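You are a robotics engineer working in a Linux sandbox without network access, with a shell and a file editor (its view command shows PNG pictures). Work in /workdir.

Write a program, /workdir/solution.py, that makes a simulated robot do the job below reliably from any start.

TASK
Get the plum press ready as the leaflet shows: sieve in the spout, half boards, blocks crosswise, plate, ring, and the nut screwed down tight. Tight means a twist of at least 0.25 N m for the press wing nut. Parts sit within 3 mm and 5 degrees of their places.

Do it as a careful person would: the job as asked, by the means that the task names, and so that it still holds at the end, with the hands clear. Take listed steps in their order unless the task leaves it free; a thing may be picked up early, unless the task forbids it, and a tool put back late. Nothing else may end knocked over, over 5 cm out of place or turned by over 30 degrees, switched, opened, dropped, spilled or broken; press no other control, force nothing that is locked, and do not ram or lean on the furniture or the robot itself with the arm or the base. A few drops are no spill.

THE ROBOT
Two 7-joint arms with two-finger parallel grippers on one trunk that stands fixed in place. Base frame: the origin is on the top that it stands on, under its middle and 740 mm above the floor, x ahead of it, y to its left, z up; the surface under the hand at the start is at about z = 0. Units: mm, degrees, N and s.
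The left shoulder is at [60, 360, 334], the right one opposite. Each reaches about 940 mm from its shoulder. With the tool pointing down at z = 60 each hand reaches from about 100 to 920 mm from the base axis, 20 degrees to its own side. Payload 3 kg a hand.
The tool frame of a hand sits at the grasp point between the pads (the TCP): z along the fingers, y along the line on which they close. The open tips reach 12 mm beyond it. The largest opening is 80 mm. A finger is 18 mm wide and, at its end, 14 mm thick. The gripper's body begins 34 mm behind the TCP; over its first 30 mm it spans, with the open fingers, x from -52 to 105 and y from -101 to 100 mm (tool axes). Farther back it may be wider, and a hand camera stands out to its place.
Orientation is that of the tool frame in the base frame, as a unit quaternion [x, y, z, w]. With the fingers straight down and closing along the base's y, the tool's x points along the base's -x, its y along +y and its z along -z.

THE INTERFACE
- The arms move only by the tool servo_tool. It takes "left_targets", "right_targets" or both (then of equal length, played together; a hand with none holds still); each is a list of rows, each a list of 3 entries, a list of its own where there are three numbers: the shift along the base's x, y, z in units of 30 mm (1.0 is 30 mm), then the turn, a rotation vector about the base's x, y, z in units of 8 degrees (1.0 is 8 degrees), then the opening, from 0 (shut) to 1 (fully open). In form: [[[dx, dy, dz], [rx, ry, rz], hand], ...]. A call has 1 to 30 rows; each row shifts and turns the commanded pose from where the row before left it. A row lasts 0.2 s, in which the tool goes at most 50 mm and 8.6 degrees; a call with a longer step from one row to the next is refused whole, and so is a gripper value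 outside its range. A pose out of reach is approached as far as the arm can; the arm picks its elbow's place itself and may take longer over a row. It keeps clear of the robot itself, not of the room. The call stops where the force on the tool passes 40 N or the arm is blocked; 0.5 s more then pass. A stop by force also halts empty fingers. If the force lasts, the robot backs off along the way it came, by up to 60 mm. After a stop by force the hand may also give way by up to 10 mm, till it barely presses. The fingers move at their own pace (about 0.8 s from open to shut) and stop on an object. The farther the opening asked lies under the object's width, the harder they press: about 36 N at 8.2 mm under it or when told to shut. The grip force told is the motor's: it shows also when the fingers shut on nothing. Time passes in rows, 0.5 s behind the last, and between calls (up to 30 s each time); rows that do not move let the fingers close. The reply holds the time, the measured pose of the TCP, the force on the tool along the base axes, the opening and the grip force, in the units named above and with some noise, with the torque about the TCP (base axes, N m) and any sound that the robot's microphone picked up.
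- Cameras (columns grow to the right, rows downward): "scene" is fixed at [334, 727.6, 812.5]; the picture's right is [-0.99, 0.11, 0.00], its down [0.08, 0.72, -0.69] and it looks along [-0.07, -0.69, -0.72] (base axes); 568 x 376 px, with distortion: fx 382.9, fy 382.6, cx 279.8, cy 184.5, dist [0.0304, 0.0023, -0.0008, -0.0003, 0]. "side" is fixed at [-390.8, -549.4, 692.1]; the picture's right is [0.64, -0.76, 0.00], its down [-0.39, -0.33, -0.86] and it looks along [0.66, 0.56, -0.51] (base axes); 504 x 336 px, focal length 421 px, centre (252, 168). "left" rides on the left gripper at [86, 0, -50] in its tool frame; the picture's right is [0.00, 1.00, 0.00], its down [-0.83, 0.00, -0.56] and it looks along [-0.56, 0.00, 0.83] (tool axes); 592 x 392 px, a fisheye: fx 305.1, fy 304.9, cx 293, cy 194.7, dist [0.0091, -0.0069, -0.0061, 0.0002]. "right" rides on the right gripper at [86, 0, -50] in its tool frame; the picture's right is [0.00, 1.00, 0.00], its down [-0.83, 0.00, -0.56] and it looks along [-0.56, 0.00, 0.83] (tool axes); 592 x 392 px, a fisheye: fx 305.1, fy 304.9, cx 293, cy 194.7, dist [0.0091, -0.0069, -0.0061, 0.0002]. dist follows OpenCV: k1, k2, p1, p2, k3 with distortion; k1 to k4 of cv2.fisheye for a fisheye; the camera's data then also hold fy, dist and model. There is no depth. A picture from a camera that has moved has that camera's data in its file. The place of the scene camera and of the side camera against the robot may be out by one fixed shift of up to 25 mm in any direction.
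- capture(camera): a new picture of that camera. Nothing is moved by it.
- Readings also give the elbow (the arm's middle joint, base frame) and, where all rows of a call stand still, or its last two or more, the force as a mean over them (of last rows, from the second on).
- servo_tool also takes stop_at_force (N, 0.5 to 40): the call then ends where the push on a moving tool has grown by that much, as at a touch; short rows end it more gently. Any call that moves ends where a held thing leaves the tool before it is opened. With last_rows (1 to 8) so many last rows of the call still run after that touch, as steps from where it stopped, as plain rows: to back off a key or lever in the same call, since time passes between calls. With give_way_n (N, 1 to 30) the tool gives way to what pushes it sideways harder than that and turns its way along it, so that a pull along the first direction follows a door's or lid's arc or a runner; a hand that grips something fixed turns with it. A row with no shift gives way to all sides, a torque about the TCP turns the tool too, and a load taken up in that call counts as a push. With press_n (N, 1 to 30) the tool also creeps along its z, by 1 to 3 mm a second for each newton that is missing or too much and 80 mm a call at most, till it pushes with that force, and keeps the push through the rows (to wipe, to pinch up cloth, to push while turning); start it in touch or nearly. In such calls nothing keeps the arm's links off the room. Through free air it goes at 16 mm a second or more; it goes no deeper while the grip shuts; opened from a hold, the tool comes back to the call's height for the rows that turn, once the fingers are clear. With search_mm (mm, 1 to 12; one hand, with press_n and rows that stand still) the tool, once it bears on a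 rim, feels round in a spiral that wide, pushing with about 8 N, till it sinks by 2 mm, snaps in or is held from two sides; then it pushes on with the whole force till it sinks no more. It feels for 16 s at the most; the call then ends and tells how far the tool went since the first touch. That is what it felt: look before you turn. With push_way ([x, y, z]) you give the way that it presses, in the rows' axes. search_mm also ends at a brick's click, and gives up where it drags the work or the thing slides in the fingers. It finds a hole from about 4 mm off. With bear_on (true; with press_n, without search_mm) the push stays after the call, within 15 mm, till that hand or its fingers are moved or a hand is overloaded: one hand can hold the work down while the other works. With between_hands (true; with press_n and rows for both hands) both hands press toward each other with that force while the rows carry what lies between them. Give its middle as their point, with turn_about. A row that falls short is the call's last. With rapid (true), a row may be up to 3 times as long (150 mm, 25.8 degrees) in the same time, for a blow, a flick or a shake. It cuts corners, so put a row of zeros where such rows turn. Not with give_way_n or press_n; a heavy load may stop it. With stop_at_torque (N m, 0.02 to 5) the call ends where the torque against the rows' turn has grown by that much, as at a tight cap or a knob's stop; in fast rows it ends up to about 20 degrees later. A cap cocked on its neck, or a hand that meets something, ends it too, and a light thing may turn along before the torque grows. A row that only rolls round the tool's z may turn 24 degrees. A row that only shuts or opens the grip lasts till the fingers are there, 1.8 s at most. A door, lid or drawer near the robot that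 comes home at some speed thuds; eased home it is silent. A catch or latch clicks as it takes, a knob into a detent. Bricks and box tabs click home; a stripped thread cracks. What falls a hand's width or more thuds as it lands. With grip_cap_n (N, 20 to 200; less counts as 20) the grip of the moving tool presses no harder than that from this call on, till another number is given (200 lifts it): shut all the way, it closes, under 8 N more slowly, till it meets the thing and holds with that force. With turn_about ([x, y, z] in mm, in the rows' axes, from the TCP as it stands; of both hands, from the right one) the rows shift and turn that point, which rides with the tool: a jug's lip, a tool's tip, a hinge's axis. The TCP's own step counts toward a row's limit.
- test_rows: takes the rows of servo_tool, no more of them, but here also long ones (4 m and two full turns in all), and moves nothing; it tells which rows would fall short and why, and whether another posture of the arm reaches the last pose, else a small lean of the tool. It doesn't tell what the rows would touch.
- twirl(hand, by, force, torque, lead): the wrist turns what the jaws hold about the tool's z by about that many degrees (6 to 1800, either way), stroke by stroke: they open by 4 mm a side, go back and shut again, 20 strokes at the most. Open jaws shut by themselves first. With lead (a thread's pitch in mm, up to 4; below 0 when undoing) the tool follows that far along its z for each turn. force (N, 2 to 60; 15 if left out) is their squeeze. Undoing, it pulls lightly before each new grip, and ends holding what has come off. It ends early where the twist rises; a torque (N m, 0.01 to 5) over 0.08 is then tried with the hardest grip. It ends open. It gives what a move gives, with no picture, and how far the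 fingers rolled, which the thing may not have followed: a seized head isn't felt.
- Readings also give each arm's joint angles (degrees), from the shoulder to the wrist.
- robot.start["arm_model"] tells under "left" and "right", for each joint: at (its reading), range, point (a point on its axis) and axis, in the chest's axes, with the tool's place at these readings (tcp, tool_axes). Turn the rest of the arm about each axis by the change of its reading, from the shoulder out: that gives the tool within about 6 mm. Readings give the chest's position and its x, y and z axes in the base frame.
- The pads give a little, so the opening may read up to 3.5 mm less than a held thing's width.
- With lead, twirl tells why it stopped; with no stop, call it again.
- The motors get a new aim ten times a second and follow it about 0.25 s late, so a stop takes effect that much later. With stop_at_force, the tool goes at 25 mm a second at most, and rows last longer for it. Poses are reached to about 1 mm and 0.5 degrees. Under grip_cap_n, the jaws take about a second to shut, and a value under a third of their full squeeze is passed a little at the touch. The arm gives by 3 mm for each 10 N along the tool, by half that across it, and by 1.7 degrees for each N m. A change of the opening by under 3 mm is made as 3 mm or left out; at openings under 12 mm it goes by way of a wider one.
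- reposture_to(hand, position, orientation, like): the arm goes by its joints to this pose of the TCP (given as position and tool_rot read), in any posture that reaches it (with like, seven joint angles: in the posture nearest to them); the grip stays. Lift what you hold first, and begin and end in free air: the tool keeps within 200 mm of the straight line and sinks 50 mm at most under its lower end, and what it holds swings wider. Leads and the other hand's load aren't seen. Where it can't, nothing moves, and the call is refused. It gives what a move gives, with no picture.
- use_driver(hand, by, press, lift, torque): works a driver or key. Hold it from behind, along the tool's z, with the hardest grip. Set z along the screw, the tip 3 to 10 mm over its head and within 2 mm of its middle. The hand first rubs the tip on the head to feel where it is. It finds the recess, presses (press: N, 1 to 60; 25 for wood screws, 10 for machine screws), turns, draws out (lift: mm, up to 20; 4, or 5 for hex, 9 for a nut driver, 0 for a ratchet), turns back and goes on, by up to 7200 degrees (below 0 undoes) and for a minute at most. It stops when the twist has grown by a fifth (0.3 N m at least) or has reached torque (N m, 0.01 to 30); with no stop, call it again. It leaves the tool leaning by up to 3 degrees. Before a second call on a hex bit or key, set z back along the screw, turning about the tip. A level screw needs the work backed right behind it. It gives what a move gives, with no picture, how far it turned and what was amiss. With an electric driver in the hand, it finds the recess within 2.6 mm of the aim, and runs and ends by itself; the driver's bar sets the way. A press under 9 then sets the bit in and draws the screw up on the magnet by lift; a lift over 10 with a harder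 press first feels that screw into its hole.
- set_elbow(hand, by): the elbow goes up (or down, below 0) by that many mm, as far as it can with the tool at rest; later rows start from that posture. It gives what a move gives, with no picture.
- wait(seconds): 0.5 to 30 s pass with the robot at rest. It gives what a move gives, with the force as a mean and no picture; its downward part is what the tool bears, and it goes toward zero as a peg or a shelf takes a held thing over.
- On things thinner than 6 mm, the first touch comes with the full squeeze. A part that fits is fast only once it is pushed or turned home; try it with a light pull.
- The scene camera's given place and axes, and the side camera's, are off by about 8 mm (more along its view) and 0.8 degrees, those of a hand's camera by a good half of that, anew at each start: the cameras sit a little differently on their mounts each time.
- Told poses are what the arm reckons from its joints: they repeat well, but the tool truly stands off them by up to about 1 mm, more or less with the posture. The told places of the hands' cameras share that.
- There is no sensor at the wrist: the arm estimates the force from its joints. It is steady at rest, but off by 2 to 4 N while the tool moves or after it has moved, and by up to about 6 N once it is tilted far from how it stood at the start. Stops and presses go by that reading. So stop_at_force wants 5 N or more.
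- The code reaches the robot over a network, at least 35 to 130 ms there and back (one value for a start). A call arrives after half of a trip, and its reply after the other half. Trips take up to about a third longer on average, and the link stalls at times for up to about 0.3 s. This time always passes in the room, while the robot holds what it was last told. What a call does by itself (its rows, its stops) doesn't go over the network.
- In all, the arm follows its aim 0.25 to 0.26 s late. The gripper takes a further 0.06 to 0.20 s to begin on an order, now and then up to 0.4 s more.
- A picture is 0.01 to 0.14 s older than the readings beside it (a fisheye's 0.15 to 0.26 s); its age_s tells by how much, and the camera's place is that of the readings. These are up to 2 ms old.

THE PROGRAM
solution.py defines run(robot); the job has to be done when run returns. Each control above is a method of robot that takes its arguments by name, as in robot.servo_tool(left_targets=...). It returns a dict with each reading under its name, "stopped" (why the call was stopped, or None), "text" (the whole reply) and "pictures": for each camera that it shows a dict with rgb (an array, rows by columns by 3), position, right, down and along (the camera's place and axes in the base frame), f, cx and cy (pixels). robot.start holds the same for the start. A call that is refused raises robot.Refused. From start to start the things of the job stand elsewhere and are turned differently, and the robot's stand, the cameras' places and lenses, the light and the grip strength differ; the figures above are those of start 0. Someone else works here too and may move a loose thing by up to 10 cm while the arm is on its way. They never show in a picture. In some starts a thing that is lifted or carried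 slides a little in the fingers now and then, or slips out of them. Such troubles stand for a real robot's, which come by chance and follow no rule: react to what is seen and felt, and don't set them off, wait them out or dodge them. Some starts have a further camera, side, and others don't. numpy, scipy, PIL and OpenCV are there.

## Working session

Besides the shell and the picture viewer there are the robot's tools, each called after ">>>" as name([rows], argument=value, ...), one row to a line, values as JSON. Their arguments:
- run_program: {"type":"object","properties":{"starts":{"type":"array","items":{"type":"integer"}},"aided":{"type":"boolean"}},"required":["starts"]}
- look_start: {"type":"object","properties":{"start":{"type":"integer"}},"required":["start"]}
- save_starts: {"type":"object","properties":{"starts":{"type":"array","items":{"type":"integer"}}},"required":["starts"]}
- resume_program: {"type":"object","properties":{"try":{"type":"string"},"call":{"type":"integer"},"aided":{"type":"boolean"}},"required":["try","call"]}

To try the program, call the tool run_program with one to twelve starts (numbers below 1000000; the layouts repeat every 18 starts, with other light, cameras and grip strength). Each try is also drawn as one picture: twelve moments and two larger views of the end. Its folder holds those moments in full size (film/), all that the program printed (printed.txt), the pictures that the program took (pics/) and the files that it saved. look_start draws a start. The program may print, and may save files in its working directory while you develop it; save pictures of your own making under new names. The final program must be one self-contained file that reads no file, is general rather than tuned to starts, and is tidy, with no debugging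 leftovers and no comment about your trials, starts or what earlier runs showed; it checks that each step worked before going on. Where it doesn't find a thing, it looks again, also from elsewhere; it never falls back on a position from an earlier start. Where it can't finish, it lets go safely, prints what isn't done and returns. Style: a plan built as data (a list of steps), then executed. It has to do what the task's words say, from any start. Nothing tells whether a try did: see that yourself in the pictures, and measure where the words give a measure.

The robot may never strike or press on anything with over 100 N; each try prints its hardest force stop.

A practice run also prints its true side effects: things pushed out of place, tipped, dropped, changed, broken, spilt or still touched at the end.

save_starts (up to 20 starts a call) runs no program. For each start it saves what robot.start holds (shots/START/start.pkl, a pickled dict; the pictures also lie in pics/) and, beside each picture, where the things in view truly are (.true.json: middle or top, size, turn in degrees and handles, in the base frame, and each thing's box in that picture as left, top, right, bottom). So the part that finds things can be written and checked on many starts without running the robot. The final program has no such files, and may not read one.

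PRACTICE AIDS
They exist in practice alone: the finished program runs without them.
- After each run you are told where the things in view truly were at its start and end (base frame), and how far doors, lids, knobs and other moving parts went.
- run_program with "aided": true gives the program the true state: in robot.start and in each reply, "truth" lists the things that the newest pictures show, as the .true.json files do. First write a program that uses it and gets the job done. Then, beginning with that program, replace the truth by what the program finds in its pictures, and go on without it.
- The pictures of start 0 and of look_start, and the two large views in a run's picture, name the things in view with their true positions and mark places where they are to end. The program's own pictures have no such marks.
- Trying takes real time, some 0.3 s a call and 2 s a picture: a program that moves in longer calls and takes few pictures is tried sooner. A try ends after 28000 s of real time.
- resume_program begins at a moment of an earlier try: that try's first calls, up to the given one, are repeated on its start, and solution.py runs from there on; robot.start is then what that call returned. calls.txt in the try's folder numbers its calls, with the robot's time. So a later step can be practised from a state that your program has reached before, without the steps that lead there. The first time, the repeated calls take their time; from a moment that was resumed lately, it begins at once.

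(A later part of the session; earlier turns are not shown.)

```bash
cd /workdir && cat src/e_task.py
```

```text
# ---------------------------------------------------------------- the job

HOVER = 45.0  # height over a grasp from which the hand looks at it
ROOM_TO_TAKE, ROOM_TO_LEAVE = 13.0, 7.0  # how much wider than the part the jaws open
DETOUR = 14.0  # the cost of setting a part down to take it anew
TWIST, PITCH = 0.5, 1.75  # N m to which the nut is tightened; mm it sinks in a turn
ATTEMPTS = 12


@dataclass(frozen=True)
class Step:
    """One step of the leaflet.  `at` and `yaw` are the part's place in the frame of the press;
    on the way there, the hand halts and aims with the part's foot at each of the `halts`."""
    title: str
    action: str
    kind: str = ""
    at: tuple = (0, 0, 0)
    yaw: float = 0.0
    halts: tuple = ()


@dataclass
class Grasp:
    arm: Arm
    part: Part
    grip: Grip
    hold: np.ndarray  # the tool in the frame of the part
    cost: float

    def tool(self, height=0.0):
        return shifted(self.part.pose @ self.hold, z=height)


def turns(kind):
    """The turns that leave a part looking the same."""
    return [pose(yaw=yaw) for yaw in range(0, 360, kind.period or 15)]


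def fingers_at(spot, heading, tilt, roll=0):
    """The pose of a hand that has the lowest edge of its fingers at the spot;
    with a roll, the lowest corner of its wide open fingers."""
    corner = np.stack(np.broadcast_arrays(-9 * np.sign(tilt), -(FULL_OPENING / 2 + 14) * np.sign(roll), 12), -1)
    return pose(spot, heading, tilt, roll) @ DOWN @ pose(-corner)


def holds(grip):
    """The tool poses of a grip in the frame of the part, each with its cost."""
    for heading, along, tilt in product(grip.headings, grip.alongs, grip.tilts):
        yield pose(grip.spot, heading) @ fingers_at((along, 0, 0), 0, tilt), 0.02 * abs(tilt) + (along / 25) ** 2


def touches_on(part, dice):
    """Many poses in which a finger of the open hand bears on the top of the part, and how askew each is."""
    share, heading, tilt, roll = dice.uniform([-1, 0, -33, -42], [1, 360, 55, 42], (12000, 4)).T
    size, points = part.shape.high - part.shape.low, put(part.pose, part.shape.points)
    spots = points.mean(0) + np.outer(share, part.pose[:3, size.argmax()] * (size.max() / 2 - 16))
    spots[:, 2] = [points[norm((points - spot)[:, :2]) < 19, 2].max(initial=0) for spot in spots]
    return fingers_at(spots, heading, tilt, roll), np.abs(np.abs(roll) - 10) / 30 + 2 * np.abs(share)


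def cost_of(arm, tools, opening, bodies, heights, least):
    """How cramped and awkward it is to come down to each pose from these heights (inf: it can't be done)."""
    tools = np.array(tools)
    costs = np.zeros(len(tools))
    for height, first in product(heights, range(0, len(tools), 500)):
        live = first + np.flatnonzero(np.isfinite(costs[first:first + 500]))
        if len(live):
            gap, strain = arm.judge(shifted(tools[live], z=height), opening, bodies)
            cramp = np.where(gap > least, 8 * (least + 0.3) / (np.maximum(gap, least) + 0.3), np.inf)
            costs[live] += (strain + cramp) / (1 + 2 * (height > 0))
    return costs


def gaps_on_way(part, shift, bodies):
    """The part's gaps to the bodies at even steps of a straight move."""
    poses = np.array([shifted(part.pose, *share * shift) for share in np.linspace(0, 1, 2 + int(norm(shift) / 10))])
    return clearance(carried(poses, part.shape.outline), bodies)


def error_of(part, goal):
    """How far the part is from the goal, in mm and in degrees."""
    off = inv(goal) @ part.pose
    lean = np.degrees(np.arccos(min(off[2, 2], 1)))
    period = part.kind.period
    spin = abs(wrap(bearing(off[:, 0]) * 360 / period) * period / 360) if period else 0
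    return norm(put(off, part.shape.middle * (UP if period < 360 else 1)) - part.shape.middle), np.hypot(lean, spin)


class Job:
    def __init__(self, robot):
        self.robot = robot
        readings = dict(robot.start)
        self.arms = [Arm(robot, readings, name) for name in ("left", "right")]
        self.fixed = [Body(MAST, pose())] + [Body(ARM_FOOT, pose(arm.shoulder * [1, 1, 0])) for arm in self.arms]
        self.press = self.leaflet = self.active = None
        self.loose = []
        self.done = {}  # the steps that are done, each with the part that it has put in place
        self.mishaps = Counter()  # how often each grip has failed

    @property
    def placed(self):
        return [part for part in self.done.values() if part]

    def bodies(self, *without):
        known = [*self.fixed, self.press, self.leaflet, *self.loose, *self.placed]
        return [body for body in known if body and body not in without]

    def hiders(self, *without):
        loads = [Body(arm.load.shape, arm.pose @ arm.load.pose) for arm in self.arms
                 if arm.load and arm.load not in without]
        return self.bodies(*without) + loads

    # ---- moving

    def park(self, arm):
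        y = self.press.pose[1, 3] + 540 * arm.side if self.press else arm.shoulder[1]
        arm.travel(pose((330, y, 400), tilt=20) @ DOWN, self.bodies())

    def move(self, arm, goal, opening=None, then=None):
        """Moves one arm while the other keeps out of the way."""
        if self.active not in (None, arm):
            self.park(self.active)
        self.active = arm
        arm.travel(goal, self.bodies(), opening, then)

    def look_at(self, arm, point, distance, yaw=0.0, tilt=34.0):
        camera = pose(point, yaw, tilt) @ DOWN @ pose(-CAMERA[:3, 3]) @ CAMERA @ pose((0, 0, -distance))
        self.move(arm, camera @ inv(CAMERA))
        return arm.look()

    # ---- finding things

    def find_press(self, step):
        """Finds the press and the leaflet, and learns on the press how each camera sits on its hand."""
        views = []
        for x, y in ((330, 280), (450, 200), (300, 450)):
            for arm in self.arms:
                self.active = None
                views.append(self.look_at(arm, (x, y * arm.side, 0), 480))
            self.press = find_press(views, self.fixed)
            if self.press:
                break
        else:
            raise Setback("the press is not to be seen")
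        self.active = self.arms[0]
        for arm in self.arms[::-1]:
            middle = put(self.press.pose, RIM * UP)
            ahead = bearing(middle - arm.shoulder)
            close = [self.look_at(arm, middle, distance, ahead + arm.side * heading, tilt) for heading, tilt, distance
                     in ((70, 34, 260), (70, 10, 330), (-70, 34, 260), (-70, 5, 270))]
            settle(close, self.press, [10, 10, 0, 0, 0, 3], 24, calibrate=True)
            guesses = [self.press.pose @ pose(yaw=yaw) for yaw in range(-12, 13, 2)]
            best_of(close, self.press, guesses, [2, 2, 0, 0, 0, 1], 0, about=self.press.pose)
            close.append(self.look_at(arm, (middle[0] + 10, middle[1] + 240 * arm.side, 0), 440))
            if settle(close, self.press, [10, 10, 0, 0, 0, 3], 6, calibrate=True) < 0.55:
                raise Setback("what was found is not the press")
            views += close
        self.fixed.append(Body(WALLS, pose(self.press.pose[:3, 3])))
        self.leaflet = find_leaflet(views, self.bodies(self.leaflet))
        for view in (views[-6], views[-1]):
            self.take_stock(view)

    def missing(self):
        known = self.loose + self.placed + [arm.load for arm in self.arms if arm.load]
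        return [kind for kind in KINDS.values() if sum(part.kind is kind for part in known) < kind.count]

    def take_stock(self, view):
        """Adds the missing parts that this picture shows."""
        found = [part for kind in self.missing() for part in find_parts(view, kind, self.hiders())]
        for part in sorted(found, key=lambda part: -part.fit):
            points = put(part.pose, part.shape.points)
            if part.kind in self.missing() and all(other.distance(points).min() > -3 for other in self.bodies()) \
                    and all(norm(other.middle - part.middle) > 20 for other in self.loose):
                self.loose.append(part)

    def search(self, near=None):
        """Looks over the table from more and more places till no part is missing."""
        x, y, _ = self.press.pose[:3, 3]
        spots = [(x + dx, y + side * dy) for dx, dy in ((10, 240), (150, 200), (-90, 150), (60, 400), (170, 40))
                 for side in (1, -1)]
        if near is not None:
            spots = sorted([tuple(near[:2]), *spots], key=lambda spot: ((spot[1] < y) != (near[1] < y), norm(spot - near[:2])))[:4]
        for spot in spots:
            if not self.missing():
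                return
            try:
                self.take_stock(self.look_at(self.arms[int(spot[1] < y)], (*spot, 0), 440))
            except Setback:
                continue

    def press_in(self, view):
        """The press as it stands in this picture, which cancels the arm's own errors."""
        press = Body(PRESS, self.press.pose)
        fit = settle([view], press, [2, 2, 1, 0, 0, 0.5], 6, self.hiders(self.press))
        return press.pose if fit > 0.4 else self.press.pose

    def see_load(self, arm, view):
        """Finds how the part lies between the fingers."""
        tool, load = arm.pose, arm.load
        slips = sorted(product(range(-18, 19, 6), (0,), (-6, 0, 6), (0,), range(-36, 37, 9), (0,)), key=norm)
        part = Part(load.shape, tool @ load.pose, load.kind)
        fit = best_of([view], part, [tool @ twist(slip) @ load.pose for slip in slips],
                      [6, 1, 6, 2, 10, 2], 18, about=tool, enough=load.kind.sharp)
        if fit < 0.75 * load.kind.sharp:
            raise Setback(f"the {load.kind.name} is not to be seen in the hand")
        load.pose = inv(tool) @ part.pose

    # ---- taking a part

    def grasps(self, parts, goal, bodies):
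        """Grasps on these parts, best first; those that can also put the part at the goal lead."""
        kind, grasps = parts[0].kind, []
        spins = turns(kind)
        others = {part: [body for body in bodies if body is not part] for part in parts}
        parts = [part for part in parts if gaps_on_way(part, HOVER * UP, others[part])[1:].min() > -1]
        for arm, grip in product(self.arms, kind.grips):
            tools, costs = map(np.array, zip(*[(spin @ hold, cost) for hold, cost in holds(grip) for spin in spins]))
            placing = cost_of(arm, goal @ tools, grip.width + ROOM_TO_LEAVE, self.bodies(*self.loose), (0, 30, 70), 0.8)
            placing = placing.reshape(-1, len(spins)).min(1).repeat(len(spins))
            costs += np.minimum(placing, DETOUR) + 0.5 * (arm is not self.active) + 2 * self.mishaps[grip]
            for part in parts:
                total = costs + 2 * (arm.side * (part.middle[1] - goal[1, 3]) < 0) + cost_of(
                    arm, part.pose @ tools, grip.width + ROOM_TO_TAKE, others[part], (0, HOVER / 2, HOVER), 3.5)
                grasps += [Grasp(arm, part, grip, tools[i], total[i])
                           for i in np.argsort(total)[:3] if np.isfinite(total[i])]
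        return sorted(grasps, key=lambda grasp: grasp.cost)

    def reach(self, arm, tool, opening=None):
        """Brings the hand over a pose, if there is a way to it."""
        try:
            self.move(arm, shifted(tool, z=HOVER), opening, tool)
        except NoWay:
            return False
        return True

    def confirm(self, arm, part):
        """Looks whether the part under the hand still lies where it was seen."""
        expected = part.middle
        if settle([arm.look()], part, [6, 6, 1, 0, 0, 6 * (part.kind.period > 0)], 15, self.hiders(part)) < 0.9 * part.kind.sharp:
            self.loose.remove(part)
            arm.lost = part
            raise Setback(f"the {part.kind.name} is not where it was")
        if norm(part.middle - expected) > 3:
            raise Setback(f"the {part.kind.name} has shifted")

    def drags(self, part, goal):
        """Ways to draw a part into the open under a fingertip: arm, touch and shift."""
        others = self.bodies(part)
        shifts = [np.r_[way, 0] for length in (35, 70, 105, 140) for way in arc(length, 0, 360, 17)[:-1]]
        ends = {Part(part.shape, shifted(part.pose, *shift), part.kind): shift for shift in shifts
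                if (gaps := gaps_on_way(part, shift, others)).min() > min(gaps[0] - 0.5, 4) and gaps[-1] > 8}
        grasps = self.grasps(list(ends), goal, others) if ends else []
        touches, leans = touches_on(part, self.active.dice)
        starts = {arm: leans + cost_of(arm, touches, FULL_OPENING, others, (-2, HOVER), 3.5) for arm in self.arms}
        for end in dict.fromkeys(g.part for g in sorted(grasps, key=lambda g: g.cost + norm(ends[g.part]) / 25)):
            for arm in sorted(self.arms, key=lambda arm: starts[arm].min()):
                best = np.argsort(starts[arm])[:80]
                costs = starts[arm][best] + sum(
                    cost_of(arm, shifted(touches[best], *share * ends[end]), FULL_OPENING, others, (-2,), 3.5) / 5
                    for share in np.linspace(0.2, 1, 5))
                if np.isfinite(costs).any():
                    yield arm, touches[best[costs.argmin()]], ends[end]

    def draw_out(self, parts, goal):
        for part in (part for part in parts if part.middle[2] < 30):
            for arm, touch, shift in islice(self.drags(part, goal), 8):
                if self.reach(arm, touch, FULL_OPENING):
                    self.confirm(arm, part)
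                    arm.slide(shifted(touch, z=8))
                    arm.slide(shifted(touch, z=-8), 2, stop_at_force=6)
                    arm.slide(shifted(arm.pose, *shift), 5, press_n=8, push_way=[0, 0, -1], stop_at_force=15)
                    part.pose = shifted(part.pose, *between(touch, arm.pose)[0][:2])
                    arm.slide(shifted(arm.pose, z=HOVER))
                    raise Setback(f"the {part.kind.name} had to be drawn into the open")
        raise Setback(f"no {parts[0].kind.name} is within reach")

    def take(self, kind, goal):
        parts = [part for part in self.loose if part.kind is kind]
        if not parts:
            raise Setback(f"no {kind.name} is to be seen")
        grasp = next((grasp for grasp in self.grasps(parts, goal, self.bodies())[:30]
                      if self.reach(grasp.arm, grasp.tool(), grasp.grip.width + ROOM_TO_TAKE)), None)
        if not grasp:
            self.draw_out(parts, goal)
        arm, part, opening = grasp.arm, grasp.part, grasp.arm.asked
        self.confirm(arm, part)
        arm.slide(grasp.tool(30))
        arrived = arm.feel_to(grasp.tool(), 5) < 3
        if arrived:
            arm.set_jaws(0)
        self.loose.remove(part)
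        if not arrived or not -4.5 < arm.width - grasp.grip.width < 1.5:
            self.mishaps[grasp.grip] += 1
            arm.lost = part
            arm.set_jaws(opening)
            arm.slide(grasp.tool(HOVER))
            raise Setback(f"the {kind.name} was not caught")
        arm.load, arm.load_width = Part(kind.shape, inv(grasp.hold), kind), arm.width
        arm.slide(grasp.tool(HOVER))
        self.see_load(arm, arm.look())
        return arm

    # ---- putting it in its place

    def let_go(self, arm):
        part, arm.load = Part(arm.load.shape, arm.pose @ arm.load.pose, arm.load.kind), None
        arm.set_jaws(arm.width + ROOM_TO_LEAVE + 1)
        arm.slide(shifted(arm.pose, z=HOVER), 8)
        return part

    def free_spots(self, arm):
        """A few roomy spots on the table at a handy distance from the arm."""
        x, y = np.meshgrid(np.arange(-170, 171, 20), np.arange(-420, 421, 20))
        spots = np.c_[x.ravel(), y.ravel(), np.zeros(x.size)] + self.press.pose[:3, 3]
        room = clearance(np.c_[spots + 15 * UP, np.full(x.size, 60)][:, None], self.bodies())
        costs = 100 / np.maximum(room, 0.1) + np.abs(norm((spots - arm.shoulder)[:, :2]) - 380) / 100
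        chosen = []
        for i in np.argsort(costs):
            if room[i] > 2 and len(chosen) < 5 and all(norm(spots[i] - spot) > 70 for spot in chosen):
                chosen.append(spots[i])
        return chosen

    def set_aside(self, arm, goal):
        """Puts the part down where it can be taken in a way that suits the goal."""
        load = arm.load
        parts = [Part(load.shape, pose(spot, yaw), load.kind)
                 for spot in self.free_spots(arm) for yaw in range(0, 360, 30)]
        costs = dict(zip(parts, cost_of(arm, [part.pose @ inv(load.pose) for part in parts],
                                        arm.width + ROOM_TO_LEAVE, self.bodies(), (0, HOVER), 5)))
        grasps = self.grasps([part for part in parts if np.isfinite(costs[part])], goal, self.bodies())
        for place in dict.fromkeys(g.part for g in sorted(grasps, key=lambda g: g.cost + costs[g.part])):
            if self.reach(arm, place.pose @ inv(load.pose)):
                break
        else:
            raise Setback("there is no free spot on the table")
        self.see_load(arm, arm.look())
        tool = place.pose @ inv(load.pose)
        arm.slide(shifted(tool, z=15))
        if arm.feel_to(shifted(tool, z=-1), 3) > 8:
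            arm.slide(shifted(tool, z=HOVER))
            raise Setback(f"the {load.kind.name} met something above the table")
        self.loose.append(self.let_go(arm))

    def deliver(self, arm, step):
        """Brings the held part to its place.  Tells whether that can be done with this grasp."""
        load = arm.load
        places = [pose(step.at, step.yaw) @ spin for spin in turns(load.kind)]
        costs = cost_of(arm, self.press.pose @ places @ inv(load.pose), arm.width + ROOM_TO_LEAVE,
                        self.bodies(), (0, 30, 70), 0)
        press = self.press.pose

        def aim(height):
            return press @ shifted(place, z=height - step.at[2]) @ inv(load.pose)

        for place in [places[i] for i in np.argsort(costs)[:5] if np.isfinite(costs[i])]:
            try:
                self.move(arm, aim(step.halts[0]), then=aim(step.at[2]))
                break
            except NoWay:
                continue
        else:
            return False
        for height in step.halts:
            for attempt in range(4):
                if (attempt or height != step.halts[0]) and arm.feel_to(aim(height), 5) > 4:
                    arm.slide(shifted(arm.pose, z=20))
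                    raise Setback(f"the {step.kind} met something on its way")
                view = arm.look()
                self.see_load(arm, view)
                press = self.press_in(view)
                if np.isinf(cost_of(arm, [aim(step.at[2])], arm.width + ROOM_TO_LEAVE, self.bodies(), (0, 30), -1)):
                    raise Setback(f"the {step.kind} has slid in the fingers")
                shift, turn = between(arm.pose, aim(height))
                if norm(shift[:2]) < 0.8 and norm(turn) < 1.5:
                    break
        arm.slide(aim(step.halts[-1] - 2), 3)
        if arm.feel_to(aim(step.at[2] - 1), 2.5) > 3.5:
            arm.slide(aim(step.halts[-1]), 5)
            raise Setback(f"the {step.kind} did not go in")
        return True

    def view_cross(self, spot):
        """Five pictures straight down on a spot, a little apart from each other."""
        cross = [(0, 0), (50, 0), (0, 50), (-50, 0), (0, -50)]
        options = []
        for arm, z, yaw in product(self.arms, (320, 380, 440), range(0, 360, 30)):
            tools = np.array([pose((*spot[:2], z), yaw) @ pose((x + 35, y, 0), tilt=34) @ DOWN @ pose(-CAMERA[:3, 3])
                              for x, y in cross])
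            gap, strain = arm.judge(tools, FULL_OPENING, self.bodies())
            if gap.min() > 35 and np.isfinite(strain).all():
                options.append((strain.max() + z / 60 + (arm is not self.active), arm, tools))
        for _, arm, tools in sorted(options, key=lambda option: option[0])[:6]:
            try:
                return [self.move(arm, tool, FULL_OPENING) or arm.look() for tool in tools]
            except NoWay:
                continue
        return []

    def recover(self, step):
        for arm in self.arms:
            if arm.lost:
                part, arm.lost = arm.lost, None
                arm.slide(shifted(arm.pose, z=20))
                self.search(part.middle)
        if not any(part.kind.name == step.kind for part in self.loose + [arm.load for arm in self.arms if arm.load]):
            self.search()

    def fit_part(self, step):
        kind, place = KINDS[step.kind], pose(step.at, step.yaw)
        self.recover(step)
        arm = next((arm for arm in self.arms if arm.load), None) or self.take(kind, self.press.pose @ place)
        if not self.deliver(arm, step):
            self.set_aside(arm, self.press.pose @ place)
            raise Setback(f"the {kind.name} has to be taken another way")
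        part = self.let_go(arm)
        self.loose.append(part)
        view = arm.look()
        part.fit = settle([view], part, [3, 3, 1.5, 2, 2, 3 * (kind.period > 0)], 10, self.hiders(part))
        distance, angle = error_of(part, self.press_in(view) @ place)
        if part.fit < 0.3 or distance > 2.5 or angle > 4:
            raise Setback(f"the {kind.name} lies {distance:.1f} mm and {angle:.1f} degrees off")
        return self.loose.pop()

    def see_nut(self, arm, nut):
        """Finds how far the nut is down the spindle and how its wings stand.  Gives the press's pose."""
        view = arm.look()
        guesses = [shifted(nut.pose, z=z) @ pose(yaw=yaw)
                   for z in (0, -4, 4, -8, 8, -12) for yaw in (0, 15, -15, 30, -30, 45)]
        if best_of([view], nut, guesses, [2, 2, 4, 2, 2, 10], 10, self.hiders(nut), enough=nut.kind.sharp) < 0.45:
            raise Setback("the nut is not to be seen on the spindle")
        return self.press_in(view)

    def tighten(self, step):
        """Turns the nut by two wing tips, half a turn at a time, till it takes the full twist."""
        nut = self.placed[-1]
        grip = nut.kind.grips[0]
        opening, hold = grip.width + ROOM_TO_TAKE, next(holds(grip))[0]

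        def upright(press, yaw):
            return pose((*press[:2, 3], nut.pose[2, 3]), bearing(nut.pose[:, 0]) + yaw) @ hold

        def strain(arm, yaw):
            stroke = np.array([upright(self.press.pose, yaw - turned) for turned in range(0, 220, 18)])
            unbroken = np.all(np.diff(arm.polar(stroke)[:, 3]) < 0)
            return cost_of(arm, stroke, opening, self.bodies(nut), (0,), 2).max() if unbroken else np.inf

        arm, yaw = min(product(self.arms, range(0, 360, 90)), key=lambda way: strain(*way) + (way[0] is not self.active))
        self.move(arm, shifted(upright(self.press.pose, yaw), z=HOVER), opening)
        start = upright(self.see_nut(arm, nut), yaw)
        for _ in range(int(2 * (nut.pose[2, 3] - step.at[2]) / PITCH) + 4):
            if arm.feel_to(start, 5) > 3:
                arm.slide(shifted(arm.pose, z=HOVER))
                raise Setback("the fingers met something beside the nut")
            arm.set_jaws(0)
            caught = abs(arm.width - grip.width) < 3
            ended = not caught or arm.screw(180, 7.5, stop_at_torque=TWIST)
            arm.set_jaws(opening)
            if ended:
                break
            arm.screw(-180, 22.5)
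            start = shifted(start, z=-PITCH / 2)
        felt = caught and arm.note(self.robot.twirl(hand=arm.name, by=20, force=60, torque=TWIST, lead=PITCH))
        nut.pose, arm.asked = arm.pose @ inv(hold), arm.width
        arm.set_jaws(opening)
        arm.slide(shifted(arm.pose, z=HOVER))
        press = self.see_nut(arm, nut)
        if "torque asked" not in (felt or "") or (inv(press) @ nut.pose)[2, 3] > step.at[2] + 3:
            raise Setback("the nut is not yet down and tight")

    def clear(self, step):
        self.park(self.active)


ABOVE = SPINDLE_TOP + 14
PLAN = [
    Step("find the press and its parts", "find_press"),
    Step("sieve in the spout", "fit_part", "sieve", (SPOUT, 0, SPOUT_TOP - 18), 0, (SPOUT_TOP + 14,)),
    *[Step(f"{which} half board", "fit_part", "board", (0, 0, PLUMS), yaw, (ABOVE, RIM + 10))
      for which, yaw in (("far", 0), ("near", 180))],
    *[Step(f"layer {layer + 1}, block {number + 1}", "fit_part", "block",
           (0, side, z) if yaw == 0 else (side, 0, z), yaw, (ABOVE, z + 22))
      for layer, (z, yaw) in enumerate(((178, 0), (195, 90), (212, 0)))
      for number, side in enumerate((-32, 32) if yaw == 0 else (32, -32))],
    Step("plate", "fit_part", "plate", (0, 0, 234), 0, (ABOVE,)),
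    Step("ring", "fit_part", "ring", (0, 0, 255), 0, (ABOVE,)),
    Step("nut on the spindle", "fit_part", "nut", (0, 0, 274.3), 0, (ABOVE,)),
    Step("nut screwed down tight", "tighten", "nut", (0, 0, 264)),
    Step("hands clear", "clear"),
]


def run(robot):
    job = Job(robot)
    setbacks = Counter()
    while todo := [step for step in PLAN if step not in job.done]:
        step = todo[0]
        try:
            job.done[step] = getattr(job, step.action)(step)
        except (Setback, robot.Refused) as setback:
            print(f"{step.title}: {setback}")
            setbacks[step] += 1
            if setbacks[step] == ATTEMPTS:
                print("Not done:", "; ".join(step.title for step in todo))
                return
    print("The press is ready.")
```

```bash
cd /workdir && ls dev && cat dev/build.py dev/debug.py dev/resume.py dev/ed.py
```

```text
base.py
build.py
cam.py
debug.py
dims.py
dims2.py
drops.py
dry.py
dryall.sh
ed.py
edge.py
ev.sh
ex1.py
ex2.py
ex3.py
ex4.py
ex5.py
exp_drag.py
exp_drops.py
exp_drops2.py
exp_probe.py
exp_tight.py
kin.py
logs.py
mont.py
pic.py
press_tab.py
resume.py
shove.py
sol.py
stats.py
v1.py
v2.py
v3.py
import glob,sys
out=sys.argv[1] if len(sys.argv)>1 else '/workdir/dev/sol.py'
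open(out,'w').write(''.join(open(f).read() for f in sorted(glob.glob('/workdir/src/*.py'))+sys.argv[2:]))


# ======== development logging
import time as _time, pickle as _pickle, traceback as _tb
np.set_printoptions(precision=1, suppress=True, linewidth=200)
_LOG = []; _J = []; _N = [0]; _ST = []
def _say(*a):
    t = _J[0].arms[0].readings['t'] if _J else 0
    _LOG.append(f'[{_N[0]} {t:.0f}] ' + ' '.join(str(x) for x in a))
    open('debug.txt', 'w').write('\n'.join(_LOG) + '\n')
def _six(a, b): return np.r_[between(a, b)]
def _wrap(cls, name, show):
    f = getattr(cls, name)
    def g(*a, **k):
        r = f(*a, **k); show(r, *a, **k); return r
    setattr(cls, name, g)
_settle = settle
def settle(views, body, slack, sweep, hiders=(), about=None, calibrate=False):
    p0 = body.pose; f = _settle(views, body, slack, sweep, hiders, about, calibrate)
    nm = body.kind.name if hasattr(body, 'kind') else 'press' if body.shape is PRESS else 'leaflet'
    if slack[0] != 8:
        _say('   fit', nm, 'in hand' if about is not None else '', f'{f:.2f}', 'moved', _six(p0, body.pose), 'at', body.pose[:3, 3], np.r_[between(np.eye(4), views[0].mount)] if calibrate else '', 'pic', getattr(views[0], 'n', 0))
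        _ST.append((getattr(views[0], 'n', 0), nm, p0, body.pose, f, views[0].mount.copy()))
    return f
_best_of = best_of
def best_of(views, body, guesses, *a, **k):
    global settle
    p0 = body.pose; keep = settle; cnt = [0]
    def counted(*x, **y): cnt[0] += 1; return _settle(*x, **y)
    settle = counted
    try: f = _best_of(views, body, guesses, *a, **k)
    finally: settle = keep
    nm = body.kind.name if hasattr(body, 'kind') else 'press'
    _say('   fit', nm, 'in hand' if k.get('about') is not None and nm != 'press' else '', f'{f:.2f}', 'moved', _six(p0, body.pose), 'at', body.pose[:3, 3], 'pic', getattr(views[0], 'n', 0), f'best of {cnt[0]}' * (cnt[0] > 1))
    _ST.append((getattr(views[0], 'n', 0), nm, p0, body.pose, f, views[0].mount.copy()))
    return f
def _lk(r, arm): r.n = _N[0]; _PIC.append((_N[0], arm.name, arm.width))
_PIC = []
_wrap(Arm, 'look', _lk)
_wrap(Arm, 'travel', lambda r, arm, goal, *a: _say('  travel', arm.name, arm.polar(goal).round(), 'err', _six(goal, arm.pose), 'q', arm.reading('joint angles').round()))
_wrap(Arm, 'slide', lambda r, arm, goal, *a, **k: (k or r) and _say('  slide', arm.name, 'err', _six(goal, arm.pose), 'F', arm.reading('wrist_force'), 'w', arm.width, r))
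_sj = Arm.set_jaws
def _sj2(arm, o):
    c = o != arm.asked; _sj(arm, o)
    if c: _say('  jaws', round(o, 1), '->', arm.width, 'F', arm.reading('wrist_force'))
Arm.set_jaws = _sj2
_wrap(Arm, 'reaches', lambda r, arm, *a: r or _say('  NOT REACHED', _LAST[0]['text'].split('(')[-1][:80]))
_wrap(Job, '__init__', lambda r, job, *a: _J.append(job))
_eo = error_of
def error_of(part, goal):
    r = _eo(part, goal); _say('  ERROR', part.kind.name, np.round(r, 1), _six(goal, part.pose)[:3]); return r
_LAST = [None]; _TR = []
_wrap(Job, 'reach', lambda r, job, arm, tool, o=None: r and _say('  REACH', arm.name, arm.polar(tool).round(), 'opening', o))
class _Quit(Exception): pass
class _Robot:
    def __init__(s, r): s.r = r
    def __getattr__(s, n):
        f = getattr(s.r, n)
        if n in ('start', 'Refused'): return f
        def g(**k):
            _N[0] += 1; r = _LAST[0] = f(**k)
            if n == 'capture' and r.get('truth'): _TR.append((_N[0], r['truth']))
            if r.get('sound') or 'sound' in r.get('text', '') or 'hear' in r.get('text', ''): _say('  SOUND', [l for l in r['text'].split('\n') if 'sound' in l or 'hear' in l])
            if n == 'twirl': _say('  twirl', k, {x: r[x] for x in r if x in ('stopped', 'fingers rolled', 'strokes') or x.startswith(k['hand']) and x.split('_')[1] in ('position', 'torque', 'width', 'wrist')}, r['text'][:300].split('\n')[0])
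            if r.get('stopped'): _say('  STOPPED', n, r['stopped'])
            return r
        return g
def _state(job):
    return dict(press=job.press.pose, leaflet=job.leaflet and job.leaflet.pose, mounts=[a.mount for a in job.arms], active=job.active.name, asked=[a.asked for a in job.arms],
                loose=[(p.kind.name, p.pose) for p in job.loose], done=[(s.title, p and (p.kind.name, p.pose)) for s, p in job.done.items()], loads=[a.load and (a.load.kind.name, a.load.pose, a.load_width) for a in job.arms], lost=[a.lost and (a.lost.kind.name, a.lost.pose) for a in job.arms])
_STATES = []
def _mark(name):
    f = getattr(Job, name)
    def g(job, step):
        if job.press: _STATES.append((_N[0], step.title, _state(job)))
        _say('STEP', step.title)
        try: return f(job, step)
        except Exception as e: _say('SETBACK', repr(e)); raise
    setattr(Job, name, g)
for _n in {s.action for s in PLAN}: _mark(_n)
class _Resumed:
    def __init__(s, r): s.r = r; s.start = dict(r.start, arm_model=ARM_MODEL)
    def __getattr__(s, n): return getattr(s.r, n)
_run = run
RESUME = EXPERIMENT = None
def run(robot):
    global PLAN
    if RESUME:
        n, title, s = _pickle.loads(RESUME); _N[0] = n
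        full = PLAN
        if EXPERIMENT: Job.experiment = EXPERIMENT; PLAN = [Step('experiment', 'experiment')] + PLAN[:getattr(EXPERIMENT, 'then', 0)]; _mark('experiment')
        def init(r, job, *a):
            part = lambda e: e and Part(KINDS[e[0]].shape, e[1], KINDS[e[0]])
            job.press = Body(PRESS, s['press']); job.leaflet = Body(LEAFLET, s['leaflet']); job.fixed.append(Body(WALLS, pose(s['press'][:3, 3])))
            for a, m, o, l, x in zip(job.arms, s['mounts'], s['asked'], s.get('loads', (None, None)), s.get('lost', (None, None))): a.mount[:] = m; a.asked = o; a.load = part(l); a.load_width = l[2] if l else 0; a.lost = part(x)
            job.active = [a for a in job.arms if a.name == s['active']][0]
            job.loose = [part(e) for e in s['loose']]
            job.done = {x: part(e) for x, e in zip(full, [None] + s['placed'])} if 'placed' in s else {[x for x in full if x.title == t][0]: part(e) for t, e in s['done']}
        _wrap(Job, '__init__', init)
        robot = _Resumed(robot)
    try: _run(_Robot(robot))
    except _Quit: print('quit')
    finally: _say('END cpu', round(_time.process_time())); _pickle.dump((_ST, _STATES, _PIC, _TR), open('debug.pkl', 'wb'))
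# usage: resume.py run call [experiment.py] : builds solution.py that resumes from the last step mark at or before that call; prints the call to resume from
import sys,pickle,subprocess
run,call=sys.argv[1],int(sys.argv[2])
D=pickle.load(open(f'/workdir/runs/{run}/debug.pkl','rb'))
e=[x for x in D[1] if x[0]<=call][-1]
m=pickle.load(open('/workdir/shots/0/start.pkl','rb'))['arm_model']
open('/workdir/tmp/resume.py','w').write(f'\nARM_MODEL = {m!r}\nRESUME = {pickle.dumps(e)!r}\n')
subprocess.run(['python','/workdir/dev/build.py','/workdir/solution.py','/workdir/dev/debug.py','/workdir/tmp/resume.py']+sys.argv[3:])
print(e[0],e[1])
A,B,C,D,E,G='src/a_geometry.py','src/b_shapes.py','src/c_vision.py','src/d_motion.py','src/e_task.py','dev/debug.py'
def sub(path, old, new):
    s=open(path).read(); assert s.count(old)==1,(path,old,s.count(old)); open(path,'w').write(s.replace(old,new))
def cut(path, a, b, new):
    s=open(path).read(); assert s.count(a)==1,(a,s.count(a)); i=s.index(a); j=s.index(b,i); open(path,'w').write(s[:i]+new+s[j:])
```

```bash
cd /workdir && cat dev/dry.py dev/drops.py dev/exp_drops2.py dev/ev.sh dev/stats.py dev/pic.py; ls runs
```

```text
import sys,time,pickle; sys.path.insert(0,'/workdir/dev')
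import sol; from sol import *
np.set_printoptions(precision=1,suppress=True,linewidth=200)
class Fake:
    class Refused(Exception): pass
    def __init__(s,k):
        s.start=pickle.load(open(f'/workdir/shots/{k}/start.pkl','rb')); s.now=dict(s.start,stopped=None); s.t=0; s.ww=1
    def wait(s,seconds): s.t+=seconds; return s.now
    def test_rows(s,**k): return {'text':'ok'}
    def servo_tool(s,**k):
        for h in ('left','right'):
            for d,r,o in k.get(h+'_targets',[]):
                assert norm(np.array(d))*30<=50 and norm(np.array(r))*8<=8.6,(d,r)
                s.now[h+'_position']=np.array(s.now[h+'_position'])+np.array(d)*30
                s.now[h+'_tool_rot']=(Rotation.from_rotvec(np.array(r)*8,degrees=True)*Rotation.from_quat(s.now[h+'_tool_rot'])).as_quat()
                s.now[h+'_width']=o*80 if o else max(s.ww-1,0); s.t+=.2
        s.t+=.5
        return s.now
sol.settle=lambda *a,**k:1.0
Arm.look=lambda s:None
def world(k):
    W=pickle.load(open('/workdir/tmp/worlds.pkl','rb'))[k]
    r=Fake(k); J=Job(r); J.press=Body(PRESS,W[0]); J.leaflet=Body(LEAFLET,W[1]); J.loose=[Part(KINDS[n].shape,p,KINDS[n]) for n,p in W[2]]
    J.park(J.arms[0]); J.park(J.arms[1]); J.active=J.arms[1]
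    return r,J
def play(r,J,steps,tries=6):
    out=[]; oa=Job.reach; ol=Job.let_go
    def ap(job,arm,tool,o=None):
        if o is not None: r.ww=o-ROOM_TO_TAKE
        ok=oa(job,arm,tool,o); t=arm.polar(tool)
        if ok and o is not None: out.append(f"{'DRAG' if o==80 else round(r.ww)}:{arm.name[0]} r{t[0]:.0f} h{t[3]:.0f} t{t[4]:.0f}")
        return ok
    def lg(job,arm): t=arm.polar(arm.pose); out[-1]+=f">h{t[3]:.0f} t{t[4]:.0f}"; return ol(job,arm)
    Job.reach=ap; Job.let_go=lg; ok=True
    for st in steps:
        if st.action=='tighten': continue
        for _ in range(tries):
            try: J.done[st]=getattr(J,st.action)(st); break
            except Setback as e:
                if 'had to be drawn' not in str(e): out.append('!!'+str(e).replace(' has to be taken another way','').replace('the ',''))
        else: ok=False; break
    Job.reach=oa; Job.let_go=ol
    return ok,out
def main(k):
    r,J=world(k); t0=time.time(); ok,out=play(r,J,PLAN[1:])
    short=' '.join(x.split(':')[0]+x.split(':')[1][0] if ':' in x else x for x in out)
    print(k,'OK' if ok else 'FAIL',round(r.t),round(time.time()-t0),' | '.join(out) if len(sys.argv)==2 else short,flush=True)
if __name__=="__main__":
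    for k in sys.argv[1:]: main(int(k))
# loader for the drop data set
import sys,time; sys.path.insert(0,'/workdir/dev')
from pic import *
import sol
np.set_printoptions(precision=1,suppress=True,linewidth=200)
def job_of(s,k=0):
    class R: start=pickle.load(open(f'/workdir/shots/{k}/start.pkl','rb'))
    job=Job(R); part=lambda e: e and Part(KINDS[e[0]].shape,e[1],KINDS[e[0]])
    job.press=Body(PRESS,s['press']); job.leaflet=Body(LEAFLET,s['leaflet']); job.fixed.append(Body(WALLS,pose(s['press'][:3,3])))
    job.loose=[part(e) for e in s['loose']]; job.done={[x for x in PLAN if x.title==t][0]:part(e) for t,e in s['done']}
    for a,m in zip(job.arms,s['mounts']): a.mount[:]=m
    job.active=[a for a in job.arms if a.name==s['active']][0]
    return job
def sample(run,i):
    d=pickle.load(open(f'/workdir/runs/{run}/drops.pkl','rb'))[i]; D,P=load(run); job=job_of(d['state'])
    vs=[view(P[n],d['state']['mounts'][P[n][1]=='right']) for n in d['pics']]
    return d,job,[v[0] for v in vs],[v[1] for v in vs]
def everything(prefix='020'):
    for f in sorted(glob.glob(f'/workdir/runs/{prefix}*/drops.pkl')):
        for i in range(len(pickle.load(open(f,'rb')))): yield f.split('/')[-2],i

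# ---- data set of drops: normal flow up to step K, then every part is dropped at a random moment
_rng = np.random.default_rng()
_DROPS = []
class _Dropped(Exception): pass
_play = Arm.play
_MODE = {'k': None, 'armed': None}
def _play2(arm, rows, **o):
    if arm.load and _MODE['armed'] and len(rows) > 5 and not o:
        lo, hi = _MODE['armed']; _MODE['armed'] = None
        cutat = max(1, int(len(rows) * _rng.uniform(lo, hi)))
        rows = rows[:cutat] + [[r[0], r[1], (arm.width + 25) / 80 if arm.width < 55 else 1] for r in (rows[cutat:] + [[[0, 0, 0], [0, 0, 0], 0]] * 3)[:3]]
        load, arm.load = arm.load, None; arm.asked = rows[-1][2] * 80
        _play(arm, rows[-30:] if False else rows)
        raise _Dropped(arm, Part(load.shape, arm.pose @ load.pose, load.kind))
    return _play(arm, rows, **o)
Arm.play = _play2
_deliver = Job.deliver
_NAME = {'sieve': 'sieve', 'board': 'board', 'block': 'block', 'plate': 'plate', 'ring': 'ring', 'nut': 'nut'}
def _truth(job):
    seen = {}
    for n, t in _TR[-6:]:
        for e in t: seen[(e['name'], tuple(np.round(np.array(e['centre']) / 4)))] = e
    return list(seen.values())
def _drop_one(job, step, span):
    kind = KINDS[step.kind]
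    arm = next((a for a in job.arms if a.load), None) or job.take(kind, job.press.pose @ pose(step.at, step.yaw))
    _MODE['armed'] = span
    try:
        _deliver(job, arm, step); _MODE['armed'] = None
        job.set_aside(arm, job.press.pose @ pose(step.at, step.yaw)); return
    except _Dropped as d: lost = d.args[1]
    _MODE['armed'] = None
    _say('DROPPED', kind.name, lost.middle)
    arm.slide(shifted(arm.pose, z=30))
    on_press = norm((lost.middle - job.press.pose[:3, 3])[:2]) < 110
    spot = job.press.pose[:3, 3] if on_press else lost.middle
    for again in range(2):
        st = _state(job); vs = job.view_cross(spot)
        job.robot.capture(camera='scene')
        new = [e for e in _truth(job) if kind.name in e['name'] and all(norm(b.middle - e['centre']) > 8 for b in job.loose + job.placed + _GONE)]
        _say('  CROSS', spot, [(e['centre'], e['tilt']) for e in new])
        _DROPS.append(dict(kind=kind.name, lost=lost.pose, spot=spot, pics=[v.n for v in vs], state=st, new=new, truth=_truth(job), gone=[g.middle for g in _GONE]))
        _pickle.dump(_DROPS, open('drops.pkl', 'wb'))
        if not new or norm((new[0]['centre'] - spot)[:2]) < 110: break
        spot = np.array(new[0]['centre'])
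    if len(new) == 1 and new[0]['tilt'] < 2 and new[0]['centre'][2] < 20:
        n = len(job.loose); job.search(np.array(new[0]['centre']))
        if len(job.loose) > n: return True
    for e in new:
        g = Body(Shape([Tube(0.5 * max(e['size']) if kind.name != 'block' else 30, 0, -15, 15, show='')] + [Tube(3, 0, -1, 1)]), pose(e['centre'])); _GONE.append(g); job.fixed.append(g)
_GONE = []
def run(robot):
    robot = _Robot(robot); job = Job(robot); job.find_press(PLAN[0]); job.done[PLAN[0]] = None
    try:
        for step in PLAN[1:4]:
            for attempt in range(3):
                try:
                    if not _drop_one(job, step, (0.8, 1.0) if _rng.random() < 0.25 else (0.1, 0.75)): break
                except (Setback, robot.Refused, _Quit) as e:
                    _say('SETBACK', repr(e)); _MODE['armed'] = None
                    for a in job.arms: a.lost = None
            if job.arms[0].readings['t'] > 450: break
    finally: _say('END cpu', round(_time.process_time())); _pickle.dump((_ST, _STATES, _PIC, _TR), open('debug.pkl', 'wb'))
export OMP_NUM_THREADS=1 OPENBLAS_NUM_THREADS=1
(python tmp/ev.py 0 2 > tmp/a.txt & python tmp/ev.py 1 2 > tmp/b.txt; wait); cat tmp/a.txt tmp/b.txt | wc -l; sort tmp/a.txt tmp/b.txt | grep -v -- '-> ok [0-9]*s\|-> ok ok [0-9]*s'
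# usage: stats.py RUNPREFIX : per step, stops of the last descent and final errors
import sys,glob,re,collections
import numpy as np
S=collections.defaultdict(list); F=collections.defaultdict(list); Q=[]
for f in sorted(glob.glob(f'/workdir/runs/{sys.argv[1]}*/debug.txt')):
    step=None; last=[]; k=f.split('/')[-2].split('start')[1]
    for l in open(f):
        m=re.match(r'\[\d+ \d+\] +(.*)',l); 
        if not m: continue
        t=m.group(1)
        if t.startswith('STEP'): step=t[5:]; last=[]
        elif t.startswith('fit') and 'in hand' in t: last=[]; F[t.split()[1]+' hand'].append(float(t.split()[4]))
        elif t.startswith('fit'): F[t.split()[1]].append(float(t.split()[2]))
        elif t.startswith('slide'): last.append(round(float(re.findall(r'-?\d+\.\d*',t)[2])))
        elif t.startswith('ERROR'): S[step].append(f"{k}:{','.join(map(str,last))}({re.findall(r'[0-9]+\.[0-9]*',t)[0]})")
for s in S: print(s,' '.join(S[s]))
for s in F: print(s,len(F[s]),np.quantile(F[s],[0,.05,.1,.25,.5,.9]).round(2))
# usage: pic.py run out cols scale n1 n2 ... : montage of the looks with my call numbers, fits drawn in
import sys,glob,pickle; sys.path.insert(0,'/workdir/dev')
from sol import *
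import json
def load(run):
    D=pickle.load(open(f'/workdir/runs/{run}/debug.pkl','rb'))
    fs=[f for f in sorted(glob.glob(f'/workdir/runs/{run}/pics/*.png'),key=lambda f:int(f.split('/')[-1].split('_')[0])) if '/000_' not in f and 'scene' not in f]
    fs=fs[len(fs)-len(D[2]):]
    return D,{n:(f,h,w) for f,(n,h,w) in zip(fs,D[2])}
def view(entry,mount):
    f,h,w=entry; j=json.load(open(f[:-3]+'json')); j=j.get('camera',j); j['rgb']=cv2.imread(f)[...,::-1].copy(); return View(j,mount.copy(),w),j['rgb']
def draw(im,v,body,col,sc):
    i=body.shape.visible(put(inv(body.pose),v.eye))
    for x,y in (v.project(put(body.pose,body.shape.points[i]))+.5)*sc-.5: cv2.circle(im,(int(round(x)),int(round(y))),1 if sc>1.4 else 0,col,-1)
def mont(ims,cols,out):
    while len(ims)%cols: ims.append(ims[0]*0)
    cv2.imwrite(out,np.vstack([np.hstack(ims[r:r+cols]) for r in range(0,len(ims),cols)]))
if __name__=='__main__':
    run,out,cols,sc=sys.argv[1],sys.argv[2],int(sys.argv[3]),float(sys.argv[4]); D,P=load(run); ims=[]
    for n in map(int,sys.argv[5:]):
        n=min(P,key=lambda m:abs(m-n)); fits=[s for s in D[0] if s[0]==n and s[1] in KINDS]
        im=cv2.resize(cv2.imread(P[n][0]),None,fx=sc,fy=sc,interpolation=cv2.INTER_CUBIC)
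        if fits:
            s=max(fits,key=lambda s:s[4]); v,_=view(P[n],s[5]); draw(im,v,Body(KINDS[s[1]].shape,s[3]),(0,255,0),sc)
        cv2.putText(im,f'{n} {P[n][1]}',(3,14),0,.5,(0,255,255),1); ims.append(im)
    mont(ims,cols,out)
002_start6
003_start0
004_start0
005_start0
006_start0
007_start0
008_start0
008_start1
009_start0
009_start1
009_start2
009_start3
009_start4
009_start5
009_start6
009_start7
009_start8
010_start10
010_start11
010_start12
010_start13
010_start14
010_start15
010_start16
010_start17
010_start9
011_start0
011_start2
011_start3
012_start0
012_start1
012_start2
012_start3
012_start4
012_start7
013_start0
014_start0
015_start0
016_start0
017_start0
018_start7
019_start10
019_start11
019_start12
019_start13
019_start14
019_start5
019_start6
019_start8
019_start9
020_start0
020_start1
020_start11
020_start15
020_start16
020_start17
020_start2
020_start3
020_start4
020_start7
021_start18
021_start19
021_start21
021_start22
021_start25
021_start29
021_start30
021_start33
021_start34
021_start35
022_start10
022_start13
022_start2
022_start3
022_start5
022_start6
022_start8
022_start9
023_start0
```

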